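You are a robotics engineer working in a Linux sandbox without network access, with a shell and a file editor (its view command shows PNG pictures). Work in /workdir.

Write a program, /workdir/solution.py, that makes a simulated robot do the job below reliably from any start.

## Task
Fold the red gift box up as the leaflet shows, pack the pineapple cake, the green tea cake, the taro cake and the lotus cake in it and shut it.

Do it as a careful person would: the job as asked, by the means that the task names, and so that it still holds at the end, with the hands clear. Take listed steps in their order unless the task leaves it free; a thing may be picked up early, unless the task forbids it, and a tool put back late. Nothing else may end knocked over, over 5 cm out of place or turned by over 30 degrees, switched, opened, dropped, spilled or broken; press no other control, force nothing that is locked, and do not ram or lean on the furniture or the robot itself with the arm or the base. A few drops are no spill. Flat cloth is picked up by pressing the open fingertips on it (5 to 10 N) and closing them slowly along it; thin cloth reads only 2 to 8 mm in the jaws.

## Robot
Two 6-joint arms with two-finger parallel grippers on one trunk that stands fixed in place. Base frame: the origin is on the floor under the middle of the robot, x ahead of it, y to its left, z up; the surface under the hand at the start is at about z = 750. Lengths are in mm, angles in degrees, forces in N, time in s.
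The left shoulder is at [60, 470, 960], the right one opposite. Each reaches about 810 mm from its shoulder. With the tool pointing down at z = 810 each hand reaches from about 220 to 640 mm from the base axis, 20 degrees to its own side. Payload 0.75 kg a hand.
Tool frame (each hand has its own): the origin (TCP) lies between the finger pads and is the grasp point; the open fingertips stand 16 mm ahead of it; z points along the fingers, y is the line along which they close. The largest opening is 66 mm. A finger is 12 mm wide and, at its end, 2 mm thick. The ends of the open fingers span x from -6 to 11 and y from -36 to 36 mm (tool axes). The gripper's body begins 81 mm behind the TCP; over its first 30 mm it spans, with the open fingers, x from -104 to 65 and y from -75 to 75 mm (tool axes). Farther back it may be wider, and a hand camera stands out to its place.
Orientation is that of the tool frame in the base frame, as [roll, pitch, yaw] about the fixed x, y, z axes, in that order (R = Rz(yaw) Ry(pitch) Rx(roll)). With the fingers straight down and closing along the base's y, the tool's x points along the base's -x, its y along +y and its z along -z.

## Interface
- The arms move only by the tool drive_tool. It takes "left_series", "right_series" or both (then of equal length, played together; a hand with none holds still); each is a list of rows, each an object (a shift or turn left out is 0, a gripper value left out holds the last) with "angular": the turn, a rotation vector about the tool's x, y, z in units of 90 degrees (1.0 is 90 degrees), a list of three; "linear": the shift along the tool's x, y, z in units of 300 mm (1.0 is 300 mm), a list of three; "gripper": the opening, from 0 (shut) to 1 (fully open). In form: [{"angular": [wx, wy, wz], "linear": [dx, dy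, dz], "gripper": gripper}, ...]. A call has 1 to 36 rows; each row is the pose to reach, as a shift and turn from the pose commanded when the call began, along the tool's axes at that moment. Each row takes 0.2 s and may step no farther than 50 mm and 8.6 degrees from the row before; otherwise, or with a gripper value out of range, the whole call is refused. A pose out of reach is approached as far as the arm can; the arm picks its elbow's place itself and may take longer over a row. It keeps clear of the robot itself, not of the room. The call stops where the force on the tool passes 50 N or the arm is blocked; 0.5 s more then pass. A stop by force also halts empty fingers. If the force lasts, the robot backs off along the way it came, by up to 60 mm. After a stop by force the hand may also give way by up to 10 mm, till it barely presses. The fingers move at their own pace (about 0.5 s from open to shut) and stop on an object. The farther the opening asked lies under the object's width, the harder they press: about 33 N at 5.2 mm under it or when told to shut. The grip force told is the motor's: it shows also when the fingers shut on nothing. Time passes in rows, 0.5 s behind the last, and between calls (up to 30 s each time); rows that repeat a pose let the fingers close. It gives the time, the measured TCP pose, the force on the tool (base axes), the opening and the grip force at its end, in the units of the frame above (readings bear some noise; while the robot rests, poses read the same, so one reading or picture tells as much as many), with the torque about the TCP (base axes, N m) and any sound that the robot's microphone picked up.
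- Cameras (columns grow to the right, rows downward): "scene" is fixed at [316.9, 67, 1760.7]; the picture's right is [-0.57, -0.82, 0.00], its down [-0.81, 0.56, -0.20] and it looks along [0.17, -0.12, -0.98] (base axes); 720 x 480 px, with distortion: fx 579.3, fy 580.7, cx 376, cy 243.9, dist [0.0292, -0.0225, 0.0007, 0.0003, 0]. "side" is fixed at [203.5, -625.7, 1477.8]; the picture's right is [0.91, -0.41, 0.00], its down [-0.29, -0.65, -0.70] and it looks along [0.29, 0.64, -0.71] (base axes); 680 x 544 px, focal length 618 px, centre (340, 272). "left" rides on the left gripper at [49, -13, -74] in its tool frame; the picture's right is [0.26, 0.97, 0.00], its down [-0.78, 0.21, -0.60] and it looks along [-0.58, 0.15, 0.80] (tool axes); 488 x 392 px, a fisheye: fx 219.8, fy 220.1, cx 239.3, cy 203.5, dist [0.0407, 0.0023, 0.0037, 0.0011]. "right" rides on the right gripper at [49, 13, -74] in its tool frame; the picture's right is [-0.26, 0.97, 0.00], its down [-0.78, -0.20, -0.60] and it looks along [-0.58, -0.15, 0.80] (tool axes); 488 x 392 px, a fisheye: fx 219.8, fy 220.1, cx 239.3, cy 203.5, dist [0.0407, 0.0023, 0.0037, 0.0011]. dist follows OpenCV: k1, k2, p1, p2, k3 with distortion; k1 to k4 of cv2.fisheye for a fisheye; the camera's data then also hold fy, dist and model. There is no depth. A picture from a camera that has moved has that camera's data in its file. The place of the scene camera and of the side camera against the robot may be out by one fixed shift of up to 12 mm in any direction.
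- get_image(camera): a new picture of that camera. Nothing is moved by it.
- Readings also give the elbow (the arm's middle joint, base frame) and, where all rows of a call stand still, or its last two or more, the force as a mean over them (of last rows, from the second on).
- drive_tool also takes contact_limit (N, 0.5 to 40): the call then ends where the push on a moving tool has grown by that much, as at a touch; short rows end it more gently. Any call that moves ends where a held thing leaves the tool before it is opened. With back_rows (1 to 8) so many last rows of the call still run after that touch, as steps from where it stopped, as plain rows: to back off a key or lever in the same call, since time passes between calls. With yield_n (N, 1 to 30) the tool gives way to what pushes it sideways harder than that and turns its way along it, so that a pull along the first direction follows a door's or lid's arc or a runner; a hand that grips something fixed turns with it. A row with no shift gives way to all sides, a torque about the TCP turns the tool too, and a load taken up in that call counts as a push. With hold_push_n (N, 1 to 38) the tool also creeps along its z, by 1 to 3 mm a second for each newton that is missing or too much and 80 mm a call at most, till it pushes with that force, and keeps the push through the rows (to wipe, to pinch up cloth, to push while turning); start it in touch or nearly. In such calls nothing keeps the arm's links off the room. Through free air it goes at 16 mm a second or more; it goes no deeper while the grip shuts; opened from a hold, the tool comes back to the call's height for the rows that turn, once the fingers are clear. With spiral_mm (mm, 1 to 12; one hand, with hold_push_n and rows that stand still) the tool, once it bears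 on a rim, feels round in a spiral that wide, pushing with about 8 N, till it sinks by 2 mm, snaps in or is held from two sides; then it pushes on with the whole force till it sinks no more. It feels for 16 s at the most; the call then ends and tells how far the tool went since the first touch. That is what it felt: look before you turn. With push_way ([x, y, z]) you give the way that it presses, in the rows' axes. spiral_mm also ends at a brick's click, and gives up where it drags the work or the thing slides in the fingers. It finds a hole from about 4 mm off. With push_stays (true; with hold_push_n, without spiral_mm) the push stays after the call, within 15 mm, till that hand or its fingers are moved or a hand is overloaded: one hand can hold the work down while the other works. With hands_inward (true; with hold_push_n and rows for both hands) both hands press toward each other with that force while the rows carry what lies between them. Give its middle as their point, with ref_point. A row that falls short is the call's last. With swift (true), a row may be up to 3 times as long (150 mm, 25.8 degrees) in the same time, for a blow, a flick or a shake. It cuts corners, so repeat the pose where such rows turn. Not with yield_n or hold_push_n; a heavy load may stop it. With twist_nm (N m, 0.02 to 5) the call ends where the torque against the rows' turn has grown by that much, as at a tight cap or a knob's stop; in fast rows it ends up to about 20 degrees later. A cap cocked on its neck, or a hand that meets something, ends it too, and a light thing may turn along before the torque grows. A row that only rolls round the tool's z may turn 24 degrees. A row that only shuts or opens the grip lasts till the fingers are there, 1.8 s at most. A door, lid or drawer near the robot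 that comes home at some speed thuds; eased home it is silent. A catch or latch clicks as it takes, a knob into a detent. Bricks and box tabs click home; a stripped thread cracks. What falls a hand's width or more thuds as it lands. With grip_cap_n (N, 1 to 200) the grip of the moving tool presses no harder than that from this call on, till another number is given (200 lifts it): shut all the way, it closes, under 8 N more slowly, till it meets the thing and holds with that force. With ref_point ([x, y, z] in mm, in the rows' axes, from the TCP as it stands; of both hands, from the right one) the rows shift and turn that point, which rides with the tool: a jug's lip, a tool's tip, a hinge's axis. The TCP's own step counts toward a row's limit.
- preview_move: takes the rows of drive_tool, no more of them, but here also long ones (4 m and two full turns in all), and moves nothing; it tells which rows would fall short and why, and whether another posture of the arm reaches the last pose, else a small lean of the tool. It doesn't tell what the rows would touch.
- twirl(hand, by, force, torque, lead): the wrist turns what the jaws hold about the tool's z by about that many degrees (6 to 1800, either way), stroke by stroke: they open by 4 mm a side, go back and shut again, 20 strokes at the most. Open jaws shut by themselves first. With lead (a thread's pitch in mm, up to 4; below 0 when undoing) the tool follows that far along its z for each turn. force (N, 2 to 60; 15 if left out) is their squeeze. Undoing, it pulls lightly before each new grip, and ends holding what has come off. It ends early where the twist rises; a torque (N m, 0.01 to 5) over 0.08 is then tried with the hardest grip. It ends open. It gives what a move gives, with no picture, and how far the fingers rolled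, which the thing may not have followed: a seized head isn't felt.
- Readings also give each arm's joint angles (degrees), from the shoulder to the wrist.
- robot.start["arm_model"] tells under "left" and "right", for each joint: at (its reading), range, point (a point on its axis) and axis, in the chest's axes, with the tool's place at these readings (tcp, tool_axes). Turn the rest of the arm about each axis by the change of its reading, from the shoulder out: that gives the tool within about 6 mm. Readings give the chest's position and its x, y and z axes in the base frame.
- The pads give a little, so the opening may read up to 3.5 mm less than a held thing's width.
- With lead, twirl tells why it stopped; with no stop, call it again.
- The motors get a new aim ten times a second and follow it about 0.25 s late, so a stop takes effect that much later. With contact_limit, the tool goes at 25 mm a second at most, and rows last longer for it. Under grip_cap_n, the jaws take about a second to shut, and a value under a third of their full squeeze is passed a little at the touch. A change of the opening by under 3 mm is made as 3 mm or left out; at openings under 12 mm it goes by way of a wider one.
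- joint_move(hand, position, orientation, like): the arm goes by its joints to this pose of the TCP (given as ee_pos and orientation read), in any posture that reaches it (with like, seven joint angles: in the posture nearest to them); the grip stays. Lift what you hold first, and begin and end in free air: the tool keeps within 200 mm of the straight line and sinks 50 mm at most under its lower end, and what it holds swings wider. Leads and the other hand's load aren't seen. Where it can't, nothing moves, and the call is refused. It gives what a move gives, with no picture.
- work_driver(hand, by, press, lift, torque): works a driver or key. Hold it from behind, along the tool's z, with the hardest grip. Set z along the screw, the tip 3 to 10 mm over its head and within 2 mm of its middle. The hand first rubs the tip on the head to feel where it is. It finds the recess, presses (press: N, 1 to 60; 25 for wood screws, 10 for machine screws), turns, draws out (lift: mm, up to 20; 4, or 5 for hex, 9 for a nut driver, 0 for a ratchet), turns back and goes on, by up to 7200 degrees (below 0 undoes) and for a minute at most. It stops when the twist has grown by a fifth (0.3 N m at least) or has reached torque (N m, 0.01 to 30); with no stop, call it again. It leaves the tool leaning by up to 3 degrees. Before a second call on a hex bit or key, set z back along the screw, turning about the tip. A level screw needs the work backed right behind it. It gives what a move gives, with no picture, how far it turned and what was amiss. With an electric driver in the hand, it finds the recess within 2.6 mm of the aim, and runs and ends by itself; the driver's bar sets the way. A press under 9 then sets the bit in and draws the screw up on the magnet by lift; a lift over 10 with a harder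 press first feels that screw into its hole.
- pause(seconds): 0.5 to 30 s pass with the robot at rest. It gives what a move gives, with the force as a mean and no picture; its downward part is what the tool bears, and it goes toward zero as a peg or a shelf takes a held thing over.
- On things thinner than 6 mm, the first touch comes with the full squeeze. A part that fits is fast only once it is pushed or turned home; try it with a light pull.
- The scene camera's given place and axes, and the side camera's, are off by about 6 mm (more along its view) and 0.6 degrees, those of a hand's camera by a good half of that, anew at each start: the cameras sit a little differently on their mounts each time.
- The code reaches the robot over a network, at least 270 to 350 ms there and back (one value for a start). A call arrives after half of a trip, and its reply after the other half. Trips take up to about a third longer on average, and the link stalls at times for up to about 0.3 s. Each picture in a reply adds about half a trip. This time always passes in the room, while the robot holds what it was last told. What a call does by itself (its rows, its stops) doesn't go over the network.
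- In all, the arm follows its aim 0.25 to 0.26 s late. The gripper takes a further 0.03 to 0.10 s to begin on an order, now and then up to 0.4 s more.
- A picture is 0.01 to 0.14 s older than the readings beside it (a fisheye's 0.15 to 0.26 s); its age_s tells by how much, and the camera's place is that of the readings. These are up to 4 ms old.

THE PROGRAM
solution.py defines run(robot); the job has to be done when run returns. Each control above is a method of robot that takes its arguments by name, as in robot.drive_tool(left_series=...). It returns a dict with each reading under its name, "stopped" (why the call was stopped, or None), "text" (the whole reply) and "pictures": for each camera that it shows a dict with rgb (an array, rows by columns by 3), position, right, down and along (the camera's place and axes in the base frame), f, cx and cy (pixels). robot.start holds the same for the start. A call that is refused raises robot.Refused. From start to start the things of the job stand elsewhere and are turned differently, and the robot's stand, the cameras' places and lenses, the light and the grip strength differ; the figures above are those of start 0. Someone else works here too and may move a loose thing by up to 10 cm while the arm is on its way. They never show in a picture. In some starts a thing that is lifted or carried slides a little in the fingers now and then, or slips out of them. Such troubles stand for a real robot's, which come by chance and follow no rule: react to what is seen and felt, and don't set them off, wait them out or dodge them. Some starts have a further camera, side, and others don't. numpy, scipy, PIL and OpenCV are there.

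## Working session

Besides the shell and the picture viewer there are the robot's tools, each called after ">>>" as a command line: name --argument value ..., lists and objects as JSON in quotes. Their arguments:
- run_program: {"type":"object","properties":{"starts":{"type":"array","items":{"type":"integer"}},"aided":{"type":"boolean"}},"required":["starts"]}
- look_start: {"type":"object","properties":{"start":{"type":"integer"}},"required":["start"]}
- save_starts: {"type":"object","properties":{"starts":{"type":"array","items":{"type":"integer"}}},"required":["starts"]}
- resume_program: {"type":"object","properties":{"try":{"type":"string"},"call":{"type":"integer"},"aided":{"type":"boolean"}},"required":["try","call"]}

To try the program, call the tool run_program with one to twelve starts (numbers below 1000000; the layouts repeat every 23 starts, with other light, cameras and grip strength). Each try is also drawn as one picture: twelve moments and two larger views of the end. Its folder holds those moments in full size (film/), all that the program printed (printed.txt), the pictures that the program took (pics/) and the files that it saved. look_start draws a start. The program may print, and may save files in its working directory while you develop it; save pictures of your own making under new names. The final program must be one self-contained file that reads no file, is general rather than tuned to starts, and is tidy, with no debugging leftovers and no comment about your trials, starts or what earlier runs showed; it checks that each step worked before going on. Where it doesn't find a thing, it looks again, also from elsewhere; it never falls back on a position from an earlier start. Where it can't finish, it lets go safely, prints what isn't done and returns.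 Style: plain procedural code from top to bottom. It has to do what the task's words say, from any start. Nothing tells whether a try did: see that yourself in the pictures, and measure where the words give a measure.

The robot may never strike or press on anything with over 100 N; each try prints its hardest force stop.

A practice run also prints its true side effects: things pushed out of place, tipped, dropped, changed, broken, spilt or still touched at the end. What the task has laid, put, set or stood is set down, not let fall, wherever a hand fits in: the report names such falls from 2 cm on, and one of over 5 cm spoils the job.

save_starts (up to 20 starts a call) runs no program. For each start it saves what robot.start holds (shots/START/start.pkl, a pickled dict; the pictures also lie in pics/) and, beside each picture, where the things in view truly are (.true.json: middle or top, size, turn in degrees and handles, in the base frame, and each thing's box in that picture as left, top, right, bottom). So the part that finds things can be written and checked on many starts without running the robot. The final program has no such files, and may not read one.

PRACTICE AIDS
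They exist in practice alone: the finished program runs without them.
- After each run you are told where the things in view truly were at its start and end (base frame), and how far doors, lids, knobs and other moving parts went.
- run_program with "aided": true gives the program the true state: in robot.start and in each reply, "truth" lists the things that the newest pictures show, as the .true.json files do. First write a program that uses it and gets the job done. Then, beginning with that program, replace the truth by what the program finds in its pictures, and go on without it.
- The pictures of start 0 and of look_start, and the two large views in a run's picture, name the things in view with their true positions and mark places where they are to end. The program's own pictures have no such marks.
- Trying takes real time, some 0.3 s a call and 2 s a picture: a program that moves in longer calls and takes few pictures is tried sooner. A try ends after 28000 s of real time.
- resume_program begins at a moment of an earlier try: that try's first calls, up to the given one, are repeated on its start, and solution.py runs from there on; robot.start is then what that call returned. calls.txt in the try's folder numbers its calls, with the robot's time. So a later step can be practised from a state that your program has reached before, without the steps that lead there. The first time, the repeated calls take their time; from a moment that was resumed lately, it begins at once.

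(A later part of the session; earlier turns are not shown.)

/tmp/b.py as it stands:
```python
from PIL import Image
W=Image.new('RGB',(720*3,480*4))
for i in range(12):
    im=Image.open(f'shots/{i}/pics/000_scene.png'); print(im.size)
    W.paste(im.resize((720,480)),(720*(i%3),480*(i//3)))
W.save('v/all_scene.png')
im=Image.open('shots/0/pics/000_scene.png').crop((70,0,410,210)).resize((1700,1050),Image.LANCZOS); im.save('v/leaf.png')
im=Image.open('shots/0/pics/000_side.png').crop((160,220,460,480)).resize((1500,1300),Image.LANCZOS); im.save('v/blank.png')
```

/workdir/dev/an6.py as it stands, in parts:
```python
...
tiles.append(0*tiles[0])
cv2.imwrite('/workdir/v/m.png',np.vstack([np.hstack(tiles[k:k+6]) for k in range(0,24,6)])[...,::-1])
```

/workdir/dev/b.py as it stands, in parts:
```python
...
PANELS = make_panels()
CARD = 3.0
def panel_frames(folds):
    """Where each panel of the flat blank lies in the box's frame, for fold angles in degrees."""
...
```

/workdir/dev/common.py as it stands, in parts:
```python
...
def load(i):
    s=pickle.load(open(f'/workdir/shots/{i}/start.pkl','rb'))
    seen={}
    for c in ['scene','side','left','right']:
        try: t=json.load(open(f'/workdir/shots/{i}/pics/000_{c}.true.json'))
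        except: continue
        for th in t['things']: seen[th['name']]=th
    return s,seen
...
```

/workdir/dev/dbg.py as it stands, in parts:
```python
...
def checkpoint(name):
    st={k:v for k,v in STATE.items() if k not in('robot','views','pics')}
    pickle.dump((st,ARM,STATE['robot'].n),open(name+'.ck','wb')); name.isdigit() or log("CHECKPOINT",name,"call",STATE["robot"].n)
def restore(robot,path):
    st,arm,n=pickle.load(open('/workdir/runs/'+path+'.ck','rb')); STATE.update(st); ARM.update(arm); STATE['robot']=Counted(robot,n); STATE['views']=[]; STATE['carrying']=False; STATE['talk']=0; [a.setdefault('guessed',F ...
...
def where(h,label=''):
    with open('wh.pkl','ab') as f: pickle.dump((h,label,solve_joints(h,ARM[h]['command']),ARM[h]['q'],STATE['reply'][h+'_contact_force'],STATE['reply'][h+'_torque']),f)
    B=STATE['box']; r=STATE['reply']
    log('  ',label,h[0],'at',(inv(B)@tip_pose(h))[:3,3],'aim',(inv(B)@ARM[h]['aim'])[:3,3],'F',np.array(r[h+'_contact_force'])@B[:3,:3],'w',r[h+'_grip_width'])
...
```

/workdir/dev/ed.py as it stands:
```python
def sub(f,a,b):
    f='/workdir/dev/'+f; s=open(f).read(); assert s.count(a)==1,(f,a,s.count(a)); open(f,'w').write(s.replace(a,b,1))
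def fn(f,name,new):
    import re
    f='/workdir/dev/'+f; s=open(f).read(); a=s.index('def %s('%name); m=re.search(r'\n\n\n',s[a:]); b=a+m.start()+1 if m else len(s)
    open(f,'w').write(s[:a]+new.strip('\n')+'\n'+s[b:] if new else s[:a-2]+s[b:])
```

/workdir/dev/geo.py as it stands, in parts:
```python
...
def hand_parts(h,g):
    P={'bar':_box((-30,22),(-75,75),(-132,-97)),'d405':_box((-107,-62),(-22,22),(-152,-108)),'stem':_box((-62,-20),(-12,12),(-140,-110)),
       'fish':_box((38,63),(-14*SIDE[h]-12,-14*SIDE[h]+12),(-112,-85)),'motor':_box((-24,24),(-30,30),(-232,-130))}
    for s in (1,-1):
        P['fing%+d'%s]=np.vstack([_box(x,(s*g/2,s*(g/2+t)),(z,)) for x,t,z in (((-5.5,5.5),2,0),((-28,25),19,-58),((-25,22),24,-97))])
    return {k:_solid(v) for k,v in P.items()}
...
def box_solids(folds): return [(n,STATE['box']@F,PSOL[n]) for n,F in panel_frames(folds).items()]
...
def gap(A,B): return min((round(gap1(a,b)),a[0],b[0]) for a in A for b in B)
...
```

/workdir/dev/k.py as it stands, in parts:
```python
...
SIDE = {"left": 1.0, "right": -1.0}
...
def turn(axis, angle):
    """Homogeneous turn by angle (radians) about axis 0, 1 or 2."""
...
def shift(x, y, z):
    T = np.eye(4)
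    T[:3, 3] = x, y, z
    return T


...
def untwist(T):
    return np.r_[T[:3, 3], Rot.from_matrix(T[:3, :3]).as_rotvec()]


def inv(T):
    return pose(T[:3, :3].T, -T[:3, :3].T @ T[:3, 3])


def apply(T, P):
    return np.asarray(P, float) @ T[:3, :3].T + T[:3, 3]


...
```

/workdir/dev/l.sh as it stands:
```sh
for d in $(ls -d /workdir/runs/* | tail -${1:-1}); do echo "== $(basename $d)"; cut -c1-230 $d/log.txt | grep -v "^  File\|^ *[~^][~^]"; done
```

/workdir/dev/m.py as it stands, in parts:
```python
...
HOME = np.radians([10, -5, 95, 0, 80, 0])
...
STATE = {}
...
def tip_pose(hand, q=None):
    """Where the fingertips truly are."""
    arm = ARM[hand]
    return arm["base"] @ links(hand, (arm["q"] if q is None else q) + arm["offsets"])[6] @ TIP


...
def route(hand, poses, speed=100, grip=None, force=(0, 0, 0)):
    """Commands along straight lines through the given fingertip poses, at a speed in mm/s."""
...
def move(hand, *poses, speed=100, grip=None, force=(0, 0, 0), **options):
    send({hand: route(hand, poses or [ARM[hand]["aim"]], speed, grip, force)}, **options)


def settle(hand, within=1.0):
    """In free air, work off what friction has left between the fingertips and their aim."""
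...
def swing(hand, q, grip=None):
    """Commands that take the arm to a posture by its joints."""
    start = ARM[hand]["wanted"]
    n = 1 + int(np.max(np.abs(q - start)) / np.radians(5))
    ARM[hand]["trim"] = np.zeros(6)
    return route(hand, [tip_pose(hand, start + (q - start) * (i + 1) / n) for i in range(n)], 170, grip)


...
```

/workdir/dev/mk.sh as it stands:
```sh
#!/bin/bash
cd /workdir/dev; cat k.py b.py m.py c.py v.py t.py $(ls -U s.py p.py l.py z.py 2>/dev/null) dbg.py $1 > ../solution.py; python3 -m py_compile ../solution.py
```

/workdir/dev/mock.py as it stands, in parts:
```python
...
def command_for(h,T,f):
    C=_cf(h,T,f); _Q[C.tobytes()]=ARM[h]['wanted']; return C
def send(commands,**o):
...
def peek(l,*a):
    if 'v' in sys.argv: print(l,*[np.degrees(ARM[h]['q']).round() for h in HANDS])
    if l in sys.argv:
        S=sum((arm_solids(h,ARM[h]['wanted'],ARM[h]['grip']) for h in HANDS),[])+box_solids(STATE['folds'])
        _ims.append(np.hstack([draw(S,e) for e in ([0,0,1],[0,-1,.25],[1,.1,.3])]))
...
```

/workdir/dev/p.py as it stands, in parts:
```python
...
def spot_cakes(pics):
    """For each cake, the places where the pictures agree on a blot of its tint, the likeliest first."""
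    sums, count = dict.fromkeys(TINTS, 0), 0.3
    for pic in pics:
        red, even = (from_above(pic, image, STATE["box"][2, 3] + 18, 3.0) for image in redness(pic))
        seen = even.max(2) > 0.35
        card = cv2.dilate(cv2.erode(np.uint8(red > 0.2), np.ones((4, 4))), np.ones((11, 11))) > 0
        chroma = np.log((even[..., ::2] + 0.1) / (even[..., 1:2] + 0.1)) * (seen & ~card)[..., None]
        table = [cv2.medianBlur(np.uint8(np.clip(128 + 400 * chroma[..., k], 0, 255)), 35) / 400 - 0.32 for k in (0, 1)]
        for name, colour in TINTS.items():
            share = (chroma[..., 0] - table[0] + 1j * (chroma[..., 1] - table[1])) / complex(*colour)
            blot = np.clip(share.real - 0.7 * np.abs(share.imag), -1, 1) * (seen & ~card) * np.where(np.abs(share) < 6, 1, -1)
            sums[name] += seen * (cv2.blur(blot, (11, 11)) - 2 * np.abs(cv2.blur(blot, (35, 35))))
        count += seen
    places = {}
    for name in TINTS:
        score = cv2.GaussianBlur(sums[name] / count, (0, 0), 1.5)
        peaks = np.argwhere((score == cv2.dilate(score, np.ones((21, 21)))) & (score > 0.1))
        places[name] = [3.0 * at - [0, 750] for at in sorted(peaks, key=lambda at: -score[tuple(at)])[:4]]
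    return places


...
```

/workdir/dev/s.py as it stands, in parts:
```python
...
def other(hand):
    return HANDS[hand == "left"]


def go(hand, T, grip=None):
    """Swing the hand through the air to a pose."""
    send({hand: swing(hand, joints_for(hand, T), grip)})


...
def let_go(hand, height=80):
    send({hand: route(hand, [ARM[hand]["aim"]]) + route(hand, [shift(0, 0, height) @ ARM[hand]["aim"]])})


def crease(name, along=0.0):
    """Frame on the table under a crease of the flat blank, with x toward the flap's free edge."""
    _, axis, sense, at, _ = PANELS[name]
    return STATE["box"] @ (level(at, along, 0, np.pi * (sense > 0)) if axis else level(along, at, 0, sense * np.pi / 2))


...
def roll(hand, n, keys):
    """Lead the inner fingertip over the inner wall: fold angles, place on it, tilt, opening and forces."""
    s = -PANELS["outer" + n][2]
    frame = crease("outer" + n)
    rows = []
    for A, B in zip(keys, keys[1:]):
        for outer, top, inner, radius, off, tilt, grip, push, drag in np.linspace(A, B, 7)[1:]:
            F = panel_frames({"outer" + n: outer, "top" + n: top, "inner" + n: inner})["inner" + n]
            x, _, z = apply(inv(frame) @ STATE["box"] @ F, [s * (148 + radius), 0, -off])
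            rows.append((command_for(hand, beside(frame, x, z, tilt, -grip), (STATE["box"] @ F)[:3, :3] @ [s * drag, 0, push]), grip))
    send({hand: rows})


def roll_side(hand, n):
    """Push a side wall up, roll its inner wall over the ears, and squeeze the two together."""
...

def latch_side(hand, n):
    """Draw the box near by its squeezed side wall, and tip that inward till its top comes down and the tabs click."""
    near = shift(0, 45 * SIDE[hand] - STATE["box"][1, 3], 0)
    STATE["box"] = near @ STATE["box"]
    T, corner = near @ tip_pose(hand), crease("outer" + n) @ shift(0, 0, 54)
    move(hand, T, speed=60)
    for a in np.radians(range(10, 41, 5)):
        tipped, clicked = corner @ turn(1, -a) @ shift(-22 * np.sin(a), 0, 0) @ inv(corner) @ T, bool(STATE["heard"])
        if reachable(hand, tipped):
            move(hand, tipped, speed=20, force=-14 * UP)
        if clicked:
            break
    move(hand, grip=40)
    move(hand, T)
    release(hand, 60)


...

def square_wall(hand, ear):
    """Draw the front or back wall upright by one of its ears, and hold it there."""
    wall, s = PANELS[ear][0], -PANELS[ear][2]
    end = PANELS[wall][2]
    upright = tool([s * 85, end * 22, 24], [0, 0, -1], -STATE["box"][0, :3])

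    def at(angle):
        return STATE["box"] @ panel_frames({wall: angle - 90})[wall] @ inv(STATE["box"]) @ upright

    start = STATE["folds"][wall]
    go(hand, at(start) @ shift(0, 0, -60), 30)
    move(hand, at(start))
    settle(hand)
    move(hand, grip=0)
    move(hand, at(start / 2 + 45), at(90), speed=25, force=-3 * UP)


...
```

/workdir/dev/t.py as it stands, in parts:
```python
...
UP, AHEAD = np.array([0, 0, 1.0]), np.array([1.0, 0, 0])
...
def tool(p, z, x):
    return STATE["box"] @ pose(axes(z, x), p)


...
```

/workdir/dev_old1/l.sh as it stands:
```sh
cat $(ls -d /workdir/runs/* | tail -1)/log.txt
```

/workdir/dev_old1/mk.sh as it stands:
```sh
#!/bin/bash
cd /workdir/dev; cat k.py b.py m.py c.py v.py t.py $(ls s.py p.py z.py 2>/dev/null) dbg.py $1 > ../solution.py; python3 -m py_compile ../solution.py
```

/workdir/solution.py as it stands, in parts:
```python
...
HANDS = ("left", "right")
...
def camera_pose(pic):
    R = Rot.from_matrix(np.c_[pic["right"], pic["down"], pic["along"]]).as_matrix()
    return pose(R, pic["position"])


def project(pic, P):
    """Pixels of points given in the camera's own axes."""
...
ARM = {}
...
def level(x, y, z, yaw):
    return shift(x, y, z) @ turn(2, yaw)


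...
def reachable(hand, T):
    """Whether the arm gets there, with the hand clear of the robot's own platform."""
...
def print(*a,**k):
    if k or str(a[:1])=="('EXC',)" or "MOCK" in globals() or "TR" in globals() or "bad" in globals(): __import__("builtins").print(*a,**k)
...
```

```bash
cd /workdir/dev
cat > e19.py <<'E'
def hold_ears(hand, n):
    """Draw the front and back walls upright with a fingertip on the slope of an ear of each, and hold the box so."""
    def at(share, angle):
        goal = {"front": angle, "back": angle, "fear" + n: 90, "bear" + n: 90}
        frames = panel_frames({name: STATE["folds"][name] * (1 - share) + goal[name] * share for name in goal})
        a, b = (apply(frames[ear + n], [122 * SIDE[hand], v, CARD / 2]) for ear, v in (("fear", -96), ("bear", 96)))
        return tool((a + b) / 2, np.cross(b - a, [1, 0, -0.18 * SIDE[hand]]), np.cross(UP, b - a) * SIDE[hand]), np.linalg.norm(b - a) - 4

    T, grip = at(0, 90)
    go(hand, shift(0, 0, 50) @ T, min(grip, 66))
    move(hand, shift(0, 0, 6) @ T)
    settle(hand)
    move(hand, T, speed=20, force=-8 * UP)
    send({hand: [(command_for(hand, T, -13 * UP), min(grip, 66)) for T, grip in (at(share, 97) for share in np.linspace(0, 1, 9))]}); where(hand); peek('sq',(hand,'scene'))
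    T, grip = at(1, 93)
    move(hand, T, grip=grip, force=-13 * UP); where(hand); peek('held',(hand,'scene'))
def main(robot):
    restore(robot,'066_start13/284')
    hand,n,far='left','+','-'
    hold_ears(other(hand),far)
    checkpoint('held')
    roll_side(hand, n); where(hand); peek('sq',('scene','right'))
    checkpoint('sq')
    T, corner = tip_pose(hand), crease("outer" + n) @ shift(0, 0, 54)
    def tipped(a):
        a=np.radians(a); return corner @ turn(1, -a) @ shift(-22 * np.sin(a), 0, 0) @ inv(corner) @ T
    for a,f in ((8,-8),(0,0),(-6,2),(0,-8),(8,-14),(14,-18),(19,-18),(24,-18)):
        clicked = bool(STATE["heard"])
        move(hand, tipped(a), speed=20, force=f * UP); where(hand); peek('t%d'%a,('scene','right'))
        if clicked: break
E
./mk.sh e19.py; python3 mock.py v
```

```text
sq [ 17.  13. 125.  93.  59.  26.] [ 47.  39.  84.   6.  49. 130.]
held [ 17.  13. 125.  93.  59.  26.] [ 47.  39.  84.   6.  49. 130.]
sq [47. 47. 73.  1. 61. 45.] [ 47.  39.  84.   6.  49. 130.]
t8 [49. 51. 65. -5. 70. 49.] [ 47.  39.  84.   6.  49. 130.]
t0 [47. 47. 73.  1. 61. 45.] [ 47.  39.  84.   6.  49. 130.]
t-6 [45. 44. 78.  6. 54. 40.] [ 47.  39.  84.   6.  49. 130.]
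t0 [47. 47. 73.  1. 61. 45.] [ 47.  39.  84.   6.  49. 130.]
t8 [49. 51. 65. -5. 70. 49.] [ 47.  39.  84.   6.  49. 130.]
t14 [50. 55. 58. -8. 78. 51.] [ 47.  39.  84.   6.  49. 130.]
t19 [ 52.  59.  51. -11.  85.  52.] [ 47.  39.  84.   6.  49. 130.]
t24 [ 53.  63.  44. -14.  92.  52.] [ 47.  39.  84.   6.  49. 130.]
mock ok
```

>>> resume_program --try "066_start13" --call 284 --aided true

```text
start 13: the program ran to its end; ended at 639 s after 40 calls; force stops 0; side effects: gift box left front ear is still touched; gift box left back ear is still touched; gift box right side is still touched; gift box right inner is still touched; picture: runs/078_start13/film.png
truly, at the start (base frame, mm): red gift box middle [399.0, -41.0, 743.0], turned 28.0 degrees; pineapple cake middle [561.0, 215.0, 753.0], turned -177.0 degrees; red gift box inside top [397.0, -38.0, 745.0], turned 28.0 degrees; green tea cake middle [367.0, 319.0, 753.0], turned -52.0 degrees; taro cake middle [366.0, -259.0, 753.0], turned -147.0 degrees; lotus cake middle [503.0, -405.0, 753.0], turned -41.0 degrees; red gift box left front ear middle [340.0, -161.0, 743.0], turned to -0.0 degrees (shut 90.0, open 0.0); red gift box front wall middle [436.0, -112.0, 743.0], turned to 0.0 degrees (shut 90.0, open 0.0); red gift box left outer wall middle [297.0, -94.0, 743.0], turned to -0.0 degrees (shut 90.0, open 0.0); red gift box lid middle [326.0, 100.0, 743.0], turned to -0.0 degrees (shut 90.0, open 0.0); red gift box tuck flap middle [291.0, 167.0, 743.0], turned to -0.0 degrees (shut 90.0, open 0.0); red gift box left wall top middle [271.0, -108.0, 743.0], turned to 0.0 degrees (shut 90.0, open 0.0); red gift box left inner wall middle [245.0, -122.0, 743.0], turned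 to 0.0 degrees (shut 90.0, open 0.0); red gift box right lid wing middle [410.0, 146.0, 743.0], turned to 0.0 degrees (shut 90.0, open 0.0); red gift box back wall middle [362.0, 30.0, 743.0], turned to -0.0 degrees (shut 90.0, open 0.0); red gift box left lid wing middle [240.0, 57.0, 743.0], turned to 0.0 degrees (shut 90.0, open 0.0)
truly, at the end (base frame, mm): red gift box middle [410.0, 3.0, 743.0], turned 88.0 degrees; pineapple cake middle [338.0, 441.0, 753.0], turned -177.0 degrees; red gift box inside top [406.0, 3.0, 745.0], turned 88.0 degrees; green tea cake middle [367.0, 319.0, 753.0], turned -52.0 degrees; taro cake middle [345.0, -301.0, 753.0], turned -147.0 degrees; lotus cake middle [503.0, -405.0, 753.0], turned -41.0 degrees; red gift box right inner wall middle [413.0, 84.0, 772.0], turned to 107.9 degrees (shut 90.0, open 0.0); red gift box right outer wall middle [413.0, 91.0, 770.0], turned to 90.5 degrees (shut 90.0, open 0.0); red gift box right wall top middle [413.0, 87.0, 797.0], turned to 72.2 degrees (shut 90.0, open 0.0); red gift box right back ear middle [382.0, 89.0, 769.0], turned to 90.0 degrees (shut 90.0, open 0.0); red gift box right front ear middle [446.0, 87.0, 771.0], turned to 90.1 degrees (shut 90.0, open 0.0); red gift box left back ear middle [376.0, -85.0, 769.0], turned to 81.7 degrees (shut 90.0, open 0.0); red gift box left front ear middle [441.0, -86.0, 771.0], turned to 82.8 degrees (shut 90.0, open 0.0); red gift box left outer wall middle [406.0, -112.0, 743.0], turned to 0.7 degrees (shut 90.0, open 0.0); red gift box left wall top middle [405.0, -142.0, 744.0], turned to 0.0 degrees (shut 90.0, open 0.0); red gift box left lid wing middle [313.0, -90.0, 833.0], turned to 1.2 degrees (shut 90.0, open 0.0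)
truly, parts that move: red gift box left front ear turns from 90 (shut) to 0 (open) degrees: -0 at the start, -0 to 84.2 on the way, 82.8 at the end; red gift box front wall turns from 90 (shut) to 0 (open) degrees: 0 at the start, 0 to 87.2 on the way, 84.3 at the end; red gift box left outer wall turns from 90 (shut) to 0 (open) degrees: -0 at the start, -0 to 0.7 on the way, 0.7 at the end; red gift box lid turns from 90 (shut) to 0 (open) degrees: -0 at the start, -46.2 to -0 on the way, -46.2 at the end; red gift box tuck flap turns from 90 (shut) to 0 (open) degrees: -0 at the start, -0 to -0 on the way, -0 at the end; red gift box left wall top turns from 90 (shut) to 0 (open) degrees: 0 at the start, 0 to 0 on the way, 0 at the end; red gift box left inner wall turns from 90 (shut) to 0 (open) degrees: 0 at the start, 0 to 0 on the way, -0 at the end; red gift box right lid wing turns from 90 (shut) to 0 (open) degrees: 0 at the start, 0 to 1.2 on the way, 1.2 at the end
```

```bash
cd /workdir; dev/l.sh
```

```text
== 078_start13
    r at [-88.4   2.1  40.9] aim [-85.    0.   38.7] F [ 1.1 -1.7 11.1] w 20.1
#0 sq: back=93 bear-=83 fear-=84 front=87 lid=-46 | box 409 3 743 89 t0
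    r at [-89.3   1.8  43. ] aim [-85.    0.   41.5] F [-2.1  0.6  7.7] w 24.7
#1 held: back=90 bear-=81 front=84 | box 409 3 743 89 t0
CHECKPOINT held call 293
    l at [80.6  1.6 21.2] aim [83.8  0.  18.8] F [5.1 5.3 4.8] w 16.9
#2 sq: bear+=90 fear+=90 inner+=87 outer+=90 top+=79 | box 409 3 743 89 t0
CHECKPOINT sq call 300
    l at [80.9  1.5 21. ] aim [82.2  1.6 20. ] F [5.7 4.9 8.6] w 18.4
#3 t8: bear+=94 fear+=92 | box 409 3 743 89 t0
    l at [84.8  0.7 22.1] aim [80.6  1.6 21.2] F [-4.  -4.2 -0.5] w 8.4
#4 t0: bear+=90 fear+=90 inner+=113 top+=67 | box 410 3 743 88 t0
    l at [84.2  0.5 22.3] aim [79.5  1.6 21.9] F [-3.7 -4.1 -1.8] w 8.9
#5 t-6: inner+=115 top+=64 | box 410 3 743 88 t0
    l at [85.   0.6 21.6] aim [80.6  1.6 21.2] F [ 7.5  6.5 11.3] w 8.4
#6 t0: inner+=113 top+=67 | box 410 3 743 88 t0
    l at [85.5  0.3 21.2] aim [82.2  1.6 20. ] F [ 8.4  5.6 17.7] w 9.5
#7 t8: inner+=111 top+=69 | box 410 3 743 88 t0
    l at [86.7  0.3 20.6] aim [83.6  1.6 19. ] F [10.   7.7 21.2] w 12.7
#8 t14: inner+=110 top+=70 | box 410 3 743 88 t0
    l at [88.4  0.5 20. ] aim [84.9  1.6 18.1] F [10.5  7.3 21.4] w 16.1
#9 t19:  | box 410 3 743 88 t0
    l at [89.5  0.4 19.5] aim [86.4  1.6 17.3] F [14.2  9.8 23.4] w 19.8
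#10 t24: inner+=108 top+=72 | box 410 3 743 88 t0
CHECKPOINT end call 324
```

```bash
cd /workdir/dev
cat > an11.py <<'E'
exec(open('/workdir/solution.py').read()); exec(open('geo.py').read()); bad=1
for h in HANDS: ARM[h]=dict(base=np.eye(4),offsets=np.zeros(6),grip=0,force=np.zeros(3))
STATE['box']=level(405,0,748,np.pi/2)
def S_(h,T,g): return [(k,T,s) for k,s in hand_parts(h,g).items()]
F={'front':85,'back':86,'lid':-45,'outer+':90,'top+':62,'inner+':118,'fear+':90,'fear-':90,'bear+':90,'bear-':90}
B=box_solids(F); Bi=inv(STATE['box'])
for tin,w in ((8,10),(15,14)):
  W=tool([86,0,20],[np.tan(np.radians(tin)),0,-1],[0,1,0]); S=S_('left',W,w)
  print('tilt in',tin)
  for v1,head in [(-34,h) for h in (200,215,230,250,270)]+[(34,h) for h in (270,285,300,315)]:
   for tilt,roll in itertools.product((64,),(0,90,-90)):
    t,a=np.radians([tilt,head]); z=[np.sin(t)*np.sin(a),-np.sin(t)*np.cos(a),-np.cos(t)]
    T=tool([82,v1,57+(10 if roll==0 else 6)],z,[0,0,-1])@turn(2,np.radians(roll))@shift(0,0,10)
    P=S_('right',T,0)
    g=gap(S,P); gb=gap(P,[b for b in B if b[0] not in('outer+','top+','inner+','fear+','bear+','floor')]); tb=min(apply(T,s[2][0])[:,2].min() for s in P)-748
    if g[0]<8 or gb[0]<2: continue
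    ok={x:[a for a in range(-150,181,15) if any(reachable('left',level(x,y,748,np.radians(90+a))@Bi@W) and reachable('right',level(x,y,748,np.radians(90+a))@Bi@T) for y in (0,30))] for x in (365,410,455)}
    print('  ',v1,head,roll,g,gb,round(tb),*ok.values())
E
time python3 an11.py
```

```text
tilt in 8
tilt in 15
real	0m0.636s
user	0m0.737s
sys	0m0.044s
```

```bash
cd /workdir/dev; sed -i 's/    if g\[0\]<8 or gb\[0\]<2: continue/    if g[0]<8 or gb[0]<2:\n        if tin==15: print("  no",v1,head,roll,g,gb)\n        continue/' an11.py; python3 an11.py
```

```text
tilt in 8
tilt in 15
  no -34 200 0 (-1, 'd405', 'bar') (6, 'fing+1', 'front')
  no -34 200 90 (1, 'd405', 'fish') (6, 'fing-1', 'front')
  no -34 200 -90 (-3, 'd405', 'bar') (6, 'fing+1', 'front')
  no -34 215 0 (0, 'fing+1', 'fing-1') (6, 'fing+1', 'front')
  no -34 215 90 (1, 'fing+1', 'fing+1') (6, 'fing-1', 'front')
  no -34 215 -90 (1, 'fing+1', 'fing-1') (6, 'fing+1', 'front')
  no -34 230 0 (0, 'fing+1', 'fing-1') (6, 'fing+1', 'front')
  no -34 230 90 (2, 'fing+1', 'fing+1') (6, 'fing-1', 'front')
  no -34 230 -90 (2, 'fing+1', 'fing-1') (6, 'fing+1', 'front')
  no -34 250 0 (0, 'fing+1', 'fing-1') (10, 'fing+1', 'front')
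  no -34 250 90 (-2, 'fing+1', 'fing+1') (7, 'fing-1', 'front')
  no -34 250 -90 (-2, 'fing+1', 'fing-1') (7, 'fing+1', 'front')
  no -34 270 0 (-4, 'fing+1', 'fing-1') (15, 'fing+1', 'front')
  no -34 270 90 (-6, 'fing+1', 'fing+1') (12, 'fing+1', 'front')
  no -34 270 -90 (-5, 'fing+1', 'fing-1') (11, 'fing+1', 'front')
  no 34 270 0 (-2, 'fing+1', 'fing+1') (14, 'fing-1', 'back')
  no 34 270 90 (-4, 'fing+1', 'fing+1') (11, 'fing-1', 'back')
  no 34 270 -90 (-4, 'fing+1', 'fing-1') (11, 'fing+1', 'back')
  no 34 285 0 (2, 'fing+1', 'fing+1') (11, 'fing-1', 'back')
  no 34 285 90 (0, 'fing+1', 'fing+1') (7, 'fing-1', 'wing+')
  no 34 285 -90 (-1, 'fing+1', 'fing-1') (9, 'fing+1', 'back')
  no 34 300 0 (3, 'fing+1', 'fing+1') (0, 'bar', 'wing+')
  no 34 300 90 (3, 'fing+1', 'fing+1') (-3, 'fing-1', 'wing+')
  no 34 300 -90 (2, 'fing+1', 'fing-1') (0, 'fing+1', 'wing+')
  no 34 315 0 (3, 'fing+1', 'fing+1') (-10, 'bar', 'wing+')
  no 34 315 90 (3, 'fing+1', 'fing+1') (-10, 'fing-1', 'wing+')
  no 34 315 -90 (3, 'fing+1', 'fing-1') (-10, 'fing+1', 'wing+')
```

```bash
cd /workdir/dev; python3 - <<'E'
s=open('an11.py').read()
s=s.replace("  W=tool([86,0,20],[np.tan(np.radians(tin)),0,-1],[0,1,0]); S=S_('left',W,w)\n","").replace("   for tilt,roll in","   W=tool([86,-22*np.sign(v1),20],[np.tan(np.radians(tin)),0,-1],[0,1,0]); S=S_('left',W,w)\n   for tilt,roll in")
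s=s.replace("-34,h","-37,h").replace("(34,h","(37,h").replace('if tin==15: print("  no",v1,head,roll,g,gb)','pass').replace("((8,10),(15,14))","((13,13),)")
s=s.replace("*ok.values())","*[''.join('#' if a in o else '.' for a in range(-150,181,15)) for o in ok.values()])")
open('an11.py','w').write(s)
E
python3 an11.py
```

```text
tilt in 13
   -37 200 0 (9, 'd405', 'd405') (6, 'fing+1', 'front') 43 .####.................. ..###...............#.. .......................
   -37 215 0 (10, 'd405', 'fing+1') (6, 'fing+1', 'front') 43 .####.................. ..##................#.. .......................
   -37 215 90 (12, 'd405', 'bar') (6, 'fing-1', 'front') 34 #####.................# ..##................... .......................
   -37 215 -90 (9, 'd405', 'bar') (6, 'fing+1', 'front') 34 .####.................. ..##................... .......................
   -37 230 0 (16, 'd405', 'fing+1') (6, 'fing+1', 'front') 43 ####................... ..#.................#.. .......................
   -37 230 90 (17, 'd405', 'fish') (6, 'fing-1', 'front') 34 ####................... ..#.................#.. .......................
   -37 230 -90 (17, 'd405', 'bar') (5, 'fing+1', 'front') 34 ####................... ..#.................... .......................
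   -37 250 0 (19, 'bar', 'bar') (10, 'fing+1', 'front') 43 ###.................... .................#..... .................#.....
   -37 250 90 (13, 'bar', 'bar') (7, 'fing-1', 'front') 34 ###...................# ....................#.. .......................
   -37 250 -90 (19, 'bar', 'bar') (6, 'fing+1', 'front') 34 ###.................... ....................... .................#.....
   37 270 0 (8, 'bar', 'bar') (13, 'fing-1', 'back') 43 #....................## ................##...## ...............###..##.
   37 270 90 (10, 'bar', 'fish') (8, 'fing-1', 'back') 34 #....................## .................#..### ................##..##.
   37 285 0 (18, 'bar', 'bar') (10, 'fing-1', 'back') 43 ....................### ...............#.#..### ..............####..##.
   37 285 90 (13, 'bar', 'fish') (6, 'fing-1', 'back') 34 ....................### .................#..### ...............###..##.
   37 285 -90 (16, 'bar', 'bar') (7, 'fing+1', 'back') 34 .....................## ....................### ..............##....##.
   37 300 0 (17, 'fish', 'fing-1') (2, 'bar', 'wing+') 43 ....................### ..............#.....### .............####...##.
```

```bash
cd /workdir; python3 - <<'E'
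import json,glob,numpy as np
for i in range(23):
    T={}
    for f in glob.glob(f'shots/{i}/pics/*.true.json'):
        d=json.load(open(f)); d=d if isinstance(d,list) else d.get('things',d.get('truth'))
        for t in d: T[t['name']]=t
    print(i,*['%s (%d,%d) %s y%d d=%d'%(n[:12],*t['centre'][:2],np.round(t['size']).astype(int).tolist(),t['yaw'],np.hypot(t['centre'][0]-410,t['centre'][1])) for n,t in T.items() if 'box' not in n and 'cake' not in n and 'centre' in t])
E
```

```text
0
1
2
3
4
5
6
7
8
9
10
11
12
13
14
15
16
17
18
19
20
21
22
```

```bash
cd /workdir/dev; cat p.py; python3 - <<'E'
exec(open('/workdir/solution.py').read()); bad=1
ims=[]
for i in range(24):
    st=pickle.load(open(f'/workdir/shots/{i}/start.pkl','rb')); p=st['pictures']['scene']; T=camera_pose(p)
    X,Y=np.mgrid[850:100:-3.5,520:-520:-3.5]; u=project(p,apply(inv(T),np.stack([X,Y,0*X+750],-1))).astype(np.float32)
    im=cv2.remap(p['rgb'],u[...,0],u[...,1],cv2.INTER_LINEAR)[...,::-1].copy()
    cv2.circle(im,(int(520/3.5),int(440/3.5)),int(210/3.5),(255,0,0),1); cv2.putText(im,str(i),(3,15),0,.6,(0,0,255),2); ims.append(im)
cv2.imwrite('/workdir/v/m.png',np.vstack([np.hstack(ims[k:k+6]) for k in range(0,24,6)]))
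E
```

```text
# ---------------------------------------------------------------- the cakes

FACES = [(54.0, 33.0, 22.0), (54.0, 22.0, 33.0), (33.0, 22.0, 54.0)]


def patch(pic, frame, half):
    """Logarithm of the picture on a frame's xy plane, one cell a millimetre."""
    X, Y = np.mgrid[-half:half + 1, -half:half + 1]
    at = project(pic, apply(inv(pic["pose"]) @ frame, np.stack([X, Y, 0 * X], -1))).astype(np.float32)
    return np.log(cv2.remap(redness(pic)[1], at[..., 0], at[..., 1], cv2.INTER_LINEAR, borderMode=cv2.BORDER_REPLICATE) + 0.1)


def fit_face(pic, xy, size, reach=22):
    """The best match of a carton's top face near a place: sharpness of its four edges, and its pose."""
    a, b, half = int(size[0]), int(size[1]), reach + 32

    def match(yaw):
        frame = level(*xy, STATE["box"][2, 3] + size[2], np.radians(yaw))
        image = cv2.GaussianBlur(patch(pic, frame, half), (0, 0), 0.8)
        ends = np.linalg.norm(cv2.blur(np.gradient(image, axis=0), (b - 4 | 1, 1)), axis=2)
        sides = np.linalg.norm(cv2.blur(np.gradient(image, axis=1), (1, a - 4 | 1)), axis=2)
        edges = [np.roll(ends, k, 0) for k in (a // 2, a // 2 - a)] + [np.roll(sides, k, 1) for k in (b // 2, b // 2 - b)]
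        score = (4 / np.sum(1 / (np.array(edges) + 1e-6), 0))[32:-32, 32:-32]
        i, j = np.unravel_index(np.argmax(score), score.shape)
        return score[i, j], yaw, frame @ shift(i - reach + a % 2 / 2, j - reach + b % 2 / 2, 0)

    yaw = max(map(match, range(0, 180, 5)), key=lambda found: found[0])[1]
    return max(map(match, range(yaw - 3, yaw + 4)), key=lambda found: found[0])[::2]


def tint(pic, top, size):
    """Colour of a top face against the table round it: red and blue over green, and brightness."""
    image = patch(pic, top, 55)
    a, b = int(size[0] / 2) - 3, int(size[1] / 2) - 3
    ring = np.vstack([image[0], image[-1], image[:, 0], image[:, -1]])
    table = np.median(ring[ring.min(1) >= np.median(ring.min(1))], 0)
    r, g, b = np.mean(image[55 - a:56 + a, 55 - b:56 + b], (0, 1)) - table
    return np.array([r - g, b - g, g])


TINTS = {"pineapple": (0.16, -0.92), "green tea": (-0.29, -0.38), "taro": (0.16, 0.33), "lotus": (0.06, -0.045)}


def check_cake(pic, name, xy, reach=22):
    """The named cake's top face and size near a place in a picture; None if it isn't there."""
    found = []
    for size in FACES:
        sharpness, top = fit_face(pic, xy, size, reach)
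        colour = tint(pic, top, size)
        odd = np.log(complex(*colour[:2]) / complex(*TINTS[name]) + 1e-9)
        if sharpness > 0.015 and abs(odd.real) < 1.1 and abs(odd.imag) < 0.55 and colour[2] > -1.1:
            found.append((sharpness * (1 if size == FACES[0] else 0.6), top, size))
    return max(found, key=lambda face: face[0])[1:] if found else None


def spot_cakes(pics):
    """For each cake, the places where the pictures agree on a blot of its tint, the likeliest first."""
    sums, count = dict.fromkeys(TINTS, 0), 0.3
    for pic in pics:
        red, even = (from_above(pic, image, STATE["box"][2, 3] + 18, 3.0) for image in redness(pic))
        seen = even.max(2) > 0.35
        card = cv2.dilate(cv2.erode(np.uint8(red > 0.2), np.ones((4, 4))), np.ones((11, 11))) > 0
        chroma = np.log((even[..., ::2] + 0.1) / (even[..., 1:2] + 0.1)) * (seen & ~card)[..., None]
        table = [cv2.medianBlur(np.uint8(np.clip(128 + 400 * chroma[..., k], 0, 255)), 35) / 400 - 0.32 for k in (0, 1)]
        for name, colour in TINTS.items():
            share = (chroma[..., 0] - table[0] + 1j * (chroma[..., 1] - table[1])) / complex(*colour)
            blot = np.clip(share.real - 0.7 * np.abs(share.imag), -1, 1) * (seen & ~card) * np.where(np.abs(share) < 6, 1, -1)
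            sums[name] += seen * (cv2.blur(blot, (11, 11)) - 2 * np.abs(cv2.blur(blot, (35, 35))))
        count += seen
    places = {}
    for name in TINTS:
        score = cv2.GaussianBlur(sums[name] / count, (0, 0), 1.5)
        peaks = np.argwhere((score == cv2.dilate(score, np.ones((21, 21)))) & (score > 0.1))
        places[name] = [3.0 * at - [0, 750] for at in sorted(peaks, key=lambda at: -score[tuple(at)])[:4]]
    return places


def find_cakes(names):
    """Look the table over, from other places if need be, till the named cakes are found."""
    pics, missing = [], list(names)
    for waists in ((35, 0), (-20, 55), (15, 70)):
        for waist in waists:
            for hands in ([HANDS] if waist < 40 else [HANDS[:1], HANDS[1:]]):
                rows = {hand: swing(hand, np.r_[np.radians(waist) * (hand in hands), HOME[1:]], 66) for hand in HANDS}
                send({hand: rows[hand] + rows[hand][-1:] for hand in HANDS})
                pics += [snap(name) for name in hands + tuple(STATE["fixed"])]
        places = spot_cakes(pics)
        for name in list(missing):
            for xy in places[name]:
                fits = []
                for pic in pics[::-1]:
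                    fit = check_cake(pic, name, xy, 14)
                    if fit and any(fit[1] == size and abs(top[:2, 0] @ fit[0][:2, 0]) > 0.98 and
                                   np.linalg.norm((top - fit[0])[:2, 3]) < 9 for top, size in fits):
                        STATE["cakes"][name] = fit
                        missing.remove(name)
                        break
                    fits += [fit] if fit else []
                if name not in missing:
                    break
        if not missing:
            return pics
    raise Trouble("not found: " + ", ".join(missing))


def choose_grasp(top, size, packing):
    """The hand and the fingertips' pose on a cake; for packing upright and on its ends."""
    choices = []
    for hand in HANDS:
        for quarter in (1, 3) if packing else range(4):
            for tilt in (0,) if packing else (0, 15, -15, 30, -30, 40, -40):
                grasp = shift(0, 0, -5) @ turn(2, quarter * np.pi / 2) @ turn(1, np.radians(180 + tilt)) @ shift(0, 0, 5 if packing else 9)
                T = top @ grasp
                if (all(reachable(hand, shift(6, -6 * SIDE[hand], z) @ T) for z in (0, 45)) and reachable(hand, T @ shift(0, 0, -80))
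                        and apply(T, HAND_CORNERS[HAND_CORNERS[:, 2] < 0])[:, 2].min() > STATE["box"][2, 3] + 32):
                    q = joints_for(hand, T)
                    choices.append((abs(tilt) / 15 + quarter % 2 + abs(q[5]) / 2 - SIDE[hand] * top[1, 3] / 100, hand, grasp))
    return min(choices, key=lambda choice: choice[0])[1:] if choices else None


def pick(name, packing):
    """Go over a cake, look at it from there, and take it gently; gives the hand and its grasp."""
    for _ in range(5):
        top, size = STATE["cakes"][name]
        choice = choose_grasp(top, size, packing)
        if choice is None:
            raise Trouble("the %s cake is out of reach" % name)
        hand, grasp = choice
        above = top @ grasp @ shift(0, 0, -80)
        send({hand: swing(hand, joints_for(hand, above), 66), other(hand): swing(other(hand), HOME)})
        settle(hand, 2)
        fit = check_cake(snap(hand), name, top[:2, 3])
        if fit is None:
            find_cakes([name])
            continue
        STATE["cakes"][name] = fit
        seen = fit[0] @ turn(2, np.pi * (fit[0][:2, 0] @ top[:2, 0] < 0))
        if fit[1] == size and np.linalg.norm((seen - top)[:2, 3]) < 12 and seen[:2, 0] @ top[:2, 0] > 0.97:
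            break
    else:
        raise Trouble("the %s cake doesn't stay in its place" % name)
    move(hand, seen @ grasp @ shift(0, 0, -28))
    settle(hand)
    move(hand, seen @ grasp, speed=40)
    settle(hand)
    move(hand, grip=0, grip_cap_n=4.5)
    STATE["carrying"] = hand, seen @ grasp
    move(hand, shift(0, 0, 34) @ seen @ grasp, speed=60)
    if abs(STATE["reply"][hand + "_grip_width"] - np.abs(grasp[:2, 1]) @ size[:2]) > 6:
        raise Trouble("the %s cake isn't in the fingers" % name)
    return hand, grasp


def in_the_way(xy, margin=0):
    """Whether a cake there would be met by the blank on its way, or by the hands at work."""
    start, goal = ((T @ MIDDLE)[:2, 3] for T in (STATE["box"], STATE["bench"]))
    return min(np.linalg.norm(np.linspace(start, goal, 12) - xy, axis=1) - np.linspace(265, 290, 12)) < margin


def park(name):
    """Set a cake down on a free place beside the work, within easy reach."""
    hand, grasp = pick(name, False)
    start, size = ARM[hand]["aim"] @ inv(grasp), STATE["cakes"][name][1]
    others = [top[:2, 3] for key, (top, _) in STATE["cakes"].items() if key != name]
    spots = [np.array([x, SIDE[hand] * y]) for x in range(340, 521, 30) for y in range(300, 581, 35)]
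    spots = [xy for xy in spots if not in_the_way(xy, 15) and on_table(xy, 60) and all(np.linalg.norm(xy - p) > 105 for p in others)]
    for xy in sorted(spots, key=lambda xy: xy[0] + abs(xy[1])):
        for spin in np.radians([0, 30, -30, 60, -60, 90, -90, 120, -120]):
            path = [shift(*(t * (xy - start[:2, 3])), 0) @ start @ turn(2, t * spin) for t in np.linspace(0, 1, 9)]
            goal = shift(0, 0, -34) @ path[-1]
            if all(reachable(hand, T @ grasp) for T in path + [goal]) and reachable(hand, goal @ grasp @ shift(0, 0, -65)):
                move(hand, *[T @ grasp for T in path], speed=140)
                move(hand, goal @ grasp, speed=40)
                STATE["cakes"][name], STATE["carrying"] = (goal, size), None
                return release(hand, 66)
    move(hand, shift(0, 0, -34) @ start @ grasp, speed=40)
    raise Trouble("there is no free place for the %s cake" % name)


def pack(name, u, v):
    """Set a cake down on the floor of the box."""
    if choose_grasp(*STATE["cakes"][name], True) is None:
        park(name)
    hand = choose_grasp(*STATE["cakes"][name], True)[0]
    goal = level(STATE["bench"][0, 3] + 10, 45 * SIDE[hand], STATE["box"][2, 3], np.pi / 2)
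    if not reachable(hand, tool([u - 12 * SIDE[hand], v, 90], -UP, [0, 1, 0])):
        bring(hand, goal)
        look()
    hand, grasp = pick(name, True)
    size = STATE["cakes"][name][1]
    goals = [STATE["box"] @ level(u, v, CARD + size[2], yaw) @ grasp for yaw in (0, np.pi)]
    goal = min(goals, key=lambda T: T[0, 0])
    over = shift(0, 0, 70) @ goal
    near = shift(0, SIDE[hand] * 190 - (goal - STATE["box"])[1, 3], 0)
    move(hand, *straight(hand, near @ shift(0, 0, 32) @ goal), near @ over, over, speed=140)
    settle(hand)
    move(hand, shift(0, 0, 26) @ goal, speed=60)
    settle(hand)
    move(hand, goal, speed=30)
    STATE["cakes"][name], STATE["carrying"] = (goal @ inv(grasp), size), None
    move(hand, grip=size[0] + 7)
    move(hand, shift(0, 0, 20) @ goal, speed=40)
    move(hand, over, near @ over, grip_cap_n=200)
```

View /workdir/v/m.png

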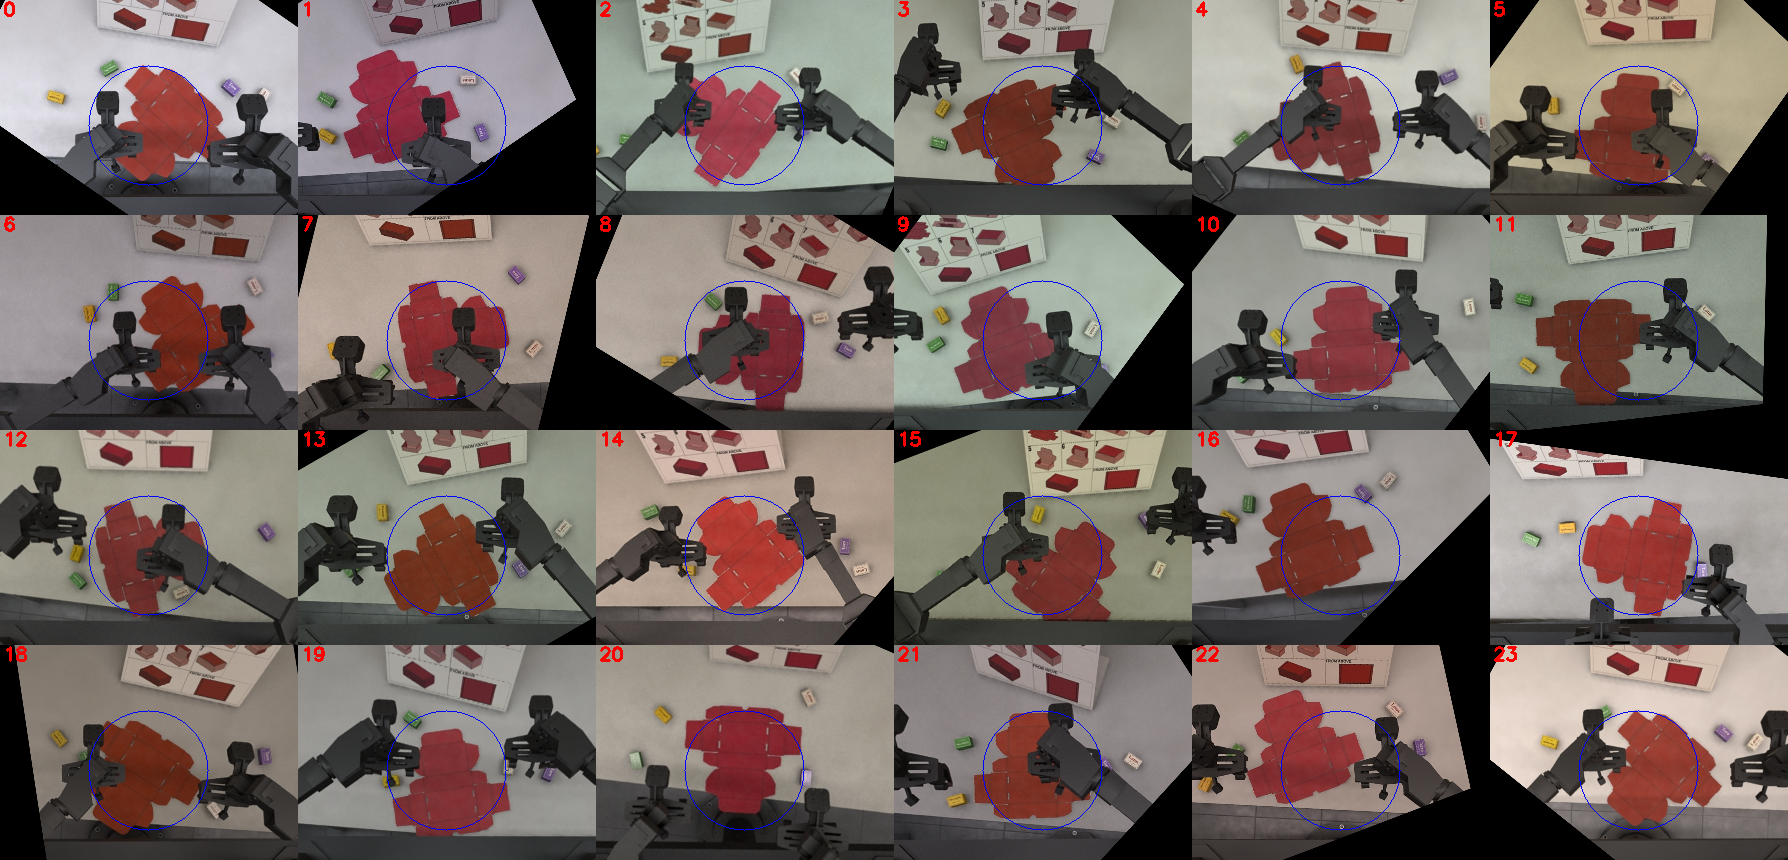

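```bash
cd /workdir/dev; python3 - <<'E'
from ed import *
sub('s.py','''    frame = crease("outer" + n)
    rows = []''','''    frame = crease("outer" + n, -20)
    rows = []''')
sub('s.py','''    frame = crease("outer" + n)
    outer, top''','''    frame = crease("outer" + n, -20)
    outer, top''')
fn('s.py','square_wall','''
def hold_ears(hand, n):
    """Draw the front and back walls upright with a fingertip on the slope of an ear of each, and hold the box so."""
    def at(share, angle):
        goal = {"front": angle + 1, "back": angle - 1, "fear" + n: 90, "bear" + n: 90}
        frames = panel_frames({name: STATE["folds"][name] * (1 - share) + goal[name] * share for name in goal})
        a, b = (apply(frames[ear + n], [122 * SIDE[hand], v, CARD / 2]) for ear, v in (("fear", -96), ("bear", 96)))
        T = tool((a + b) / 2, np.cross(b - a, [1, 0, -0.18 * SIDE[hand]]), np.cross(UP, b - a) * SIDE[hand])
        return T, min(np.linalg.norm(b - a) - 4, 66)

    T, grip = at(0, 90)
    go(hand, shift(0, 0, 50) @ T, grip)
    move(hand, shift(0, 0, 6) @ T)
    settle(hand)
    rows = route(hand, [T], 20, force=-8 * UP)
    stops = [at(share, 97) for share in np.r_[np.linspace(0, 1, 9), 1, 1]] + [at(1, 93)]
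    send({hand: rows + [(command_for(hand, T, -13 * UP), grip) for T, grip in stops]})
''')
fn('s.py','latch_side','''
def tip_side(hand, n, grasp, angle, press):
    """Tip the jaws that squeeze a side wall: inward they draw its inner wall down, outward they lift it."""
    corner, a = crease("outer" + n) @ shift(0, 0, 54), np.radians(angle)
    T = corner @ turn(1, -a) @ shift(-22 * np.sin(a), 0, 0) @ inv(corner) @ STATE["box"] @ grasp
    if reachable(hand, T):
        move(hand, T, speed=25, force=-press * UP)


def swivel(hand, grasp, goal):
    """Slide the box that the hand holds round to a pose, keeping it near the robot on the way."""
    start = STATE["box"]
    angle = untwist(inv(start) @ goal)[5]
    path = [shift(*(t * (goal - start)[:3, 3] - 10 * abs(angle) * np.sin(np.pi * t) * AHEAD)) @ start @ turn(2, t * angle) for t in np.linspace(0, 1, 17)]
    move(hand, *[shift(0, 0, 1) @ T @ grasp for T in path], speed=100)
    settle(hand, 2)
    STATE["box"] = goal


def press_fold(hand, n):
    """From outside, lay the side of the shut fingers on the top of a side wall and press it home."""
    s = -PANELS["outer" + n][2]
    T = tool([82 * s, 37, 67], [-0.87 * s, -0.23, -0.44], -UP) @ shift(0, 0, 10)
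    go(hand, shift(0, 0, 10) @ T @ shift(0, 0, -80), 0)
    move(hand, shift(0, 0, 10) @ T)
    settle(hand); peek('over')
    for push in (8, 20, 30, 38):
        clicked = bool(STATE["heard"])
        move(hand, T, speed=25, force=-push * UP); where(hand); where(other(hand)); peek('p',('scene','right'))
        if clicked:
            break
    move(hand, T)
    move(hand, shift(0, 0, 10) @ T, shift(0, 0, 10) @ T @ shift(0, 0, -80))
    send({hand: swing(hand, HOME, 66)})
''')
E
cat > e19.py <<'E'
def main(robot):
    restore(robot,'066_start13/284')
    hand,n,far='left','+','-'
    hold_ears(other(hand),far); peek('held',('right','scene'))
    roll_side(hand, n); where(hand); peek('sq',('scene','right'))
    grasp = inv(STATE["box"]) @ ARM[hand]["aim"]
    grasp[[0, 2], 3] = 85 * SIDE[hand], (inv(STATE["box"]) @ tip_pose(hand))[2, 3]
    for a,f in ((8,8),(-3,0),(8,14),(14,16),(19,16),(0,5)):
        tip_side(hand, n, grasp, a, f); where(hand); peek('t%d'%a,('scene','right'))
    let_go(other(hand), 50)
    send({other(hand): swing(other(hand), HOME, 66)})
    checkpoint('sq')
    start=STATE['box']
    swivel(hand, grasp, start @ turn(2, np.radians(155) * SIDE[hand])); where(hand); peek('turned',('scene','left'))
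    tip_side(hand, n, grasp, 13, 14)
    checkpoint('turned')
    press_fold(other(hand), n); peek('pressed',('scene','left'))
E
./mk.sh e19.py; python3 mock.py v
```

```text
held [ 17.  13. 125.  93.  59.  26.] [ 46.  40.  82.   8.  52. 129.]
sq [45. 49. 67.  1. 63. 43.] [ 46.  40.  82.   8.  52. 129.]
t8 [47. 54. 59. -5. 73. 47.] [ 46.  40.  82.   8.  52. 129.]
t-3 [44. 48. 70.  3. 60. 41.] [ 46.  40.  82.   8.  52. 129.]
t8 [47. 54. 59. -5. 73. 47.] [ 46.  40.  82.   8.  52. 129.]
t14 [49. 58. 51. -9. 81. 49.] [ 46.  40.  82.   8.  52. 129.]
t19 [ 50.  62.  44. -12.  88.  50.] [ 46.  40.  82.   8.  52. 129.]
t0 [45. 49. 68.  1. 63. 43.] [ 46.  40.  82.   8.  52. 129.]
Traceback (most recent call last):
  File "/workdir/dev/mock.py", line 40, in <module>
    try: main(Mock()); print('mock ok')
         ~~~~^^^^^^^^
  File "<string>", line 1719, in main
  File "<string>", line 1030, in swivel
  File "<string>", line 377, in move
  File "<string>", line 372, in route
  File "/workdir/dev/mock.py", line 15, in command_for
    C=_cf(h,T,f); _Q[C.tobytes()]=ARM[h]['wanted']; return C
  File "<string>", line 312, in command_for
  File "<string>", line 286, in joints_for
Trouble: a place is out of the left hand's reach [ 63.3  47.9  69.6   0.   62.6 170.8]
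```

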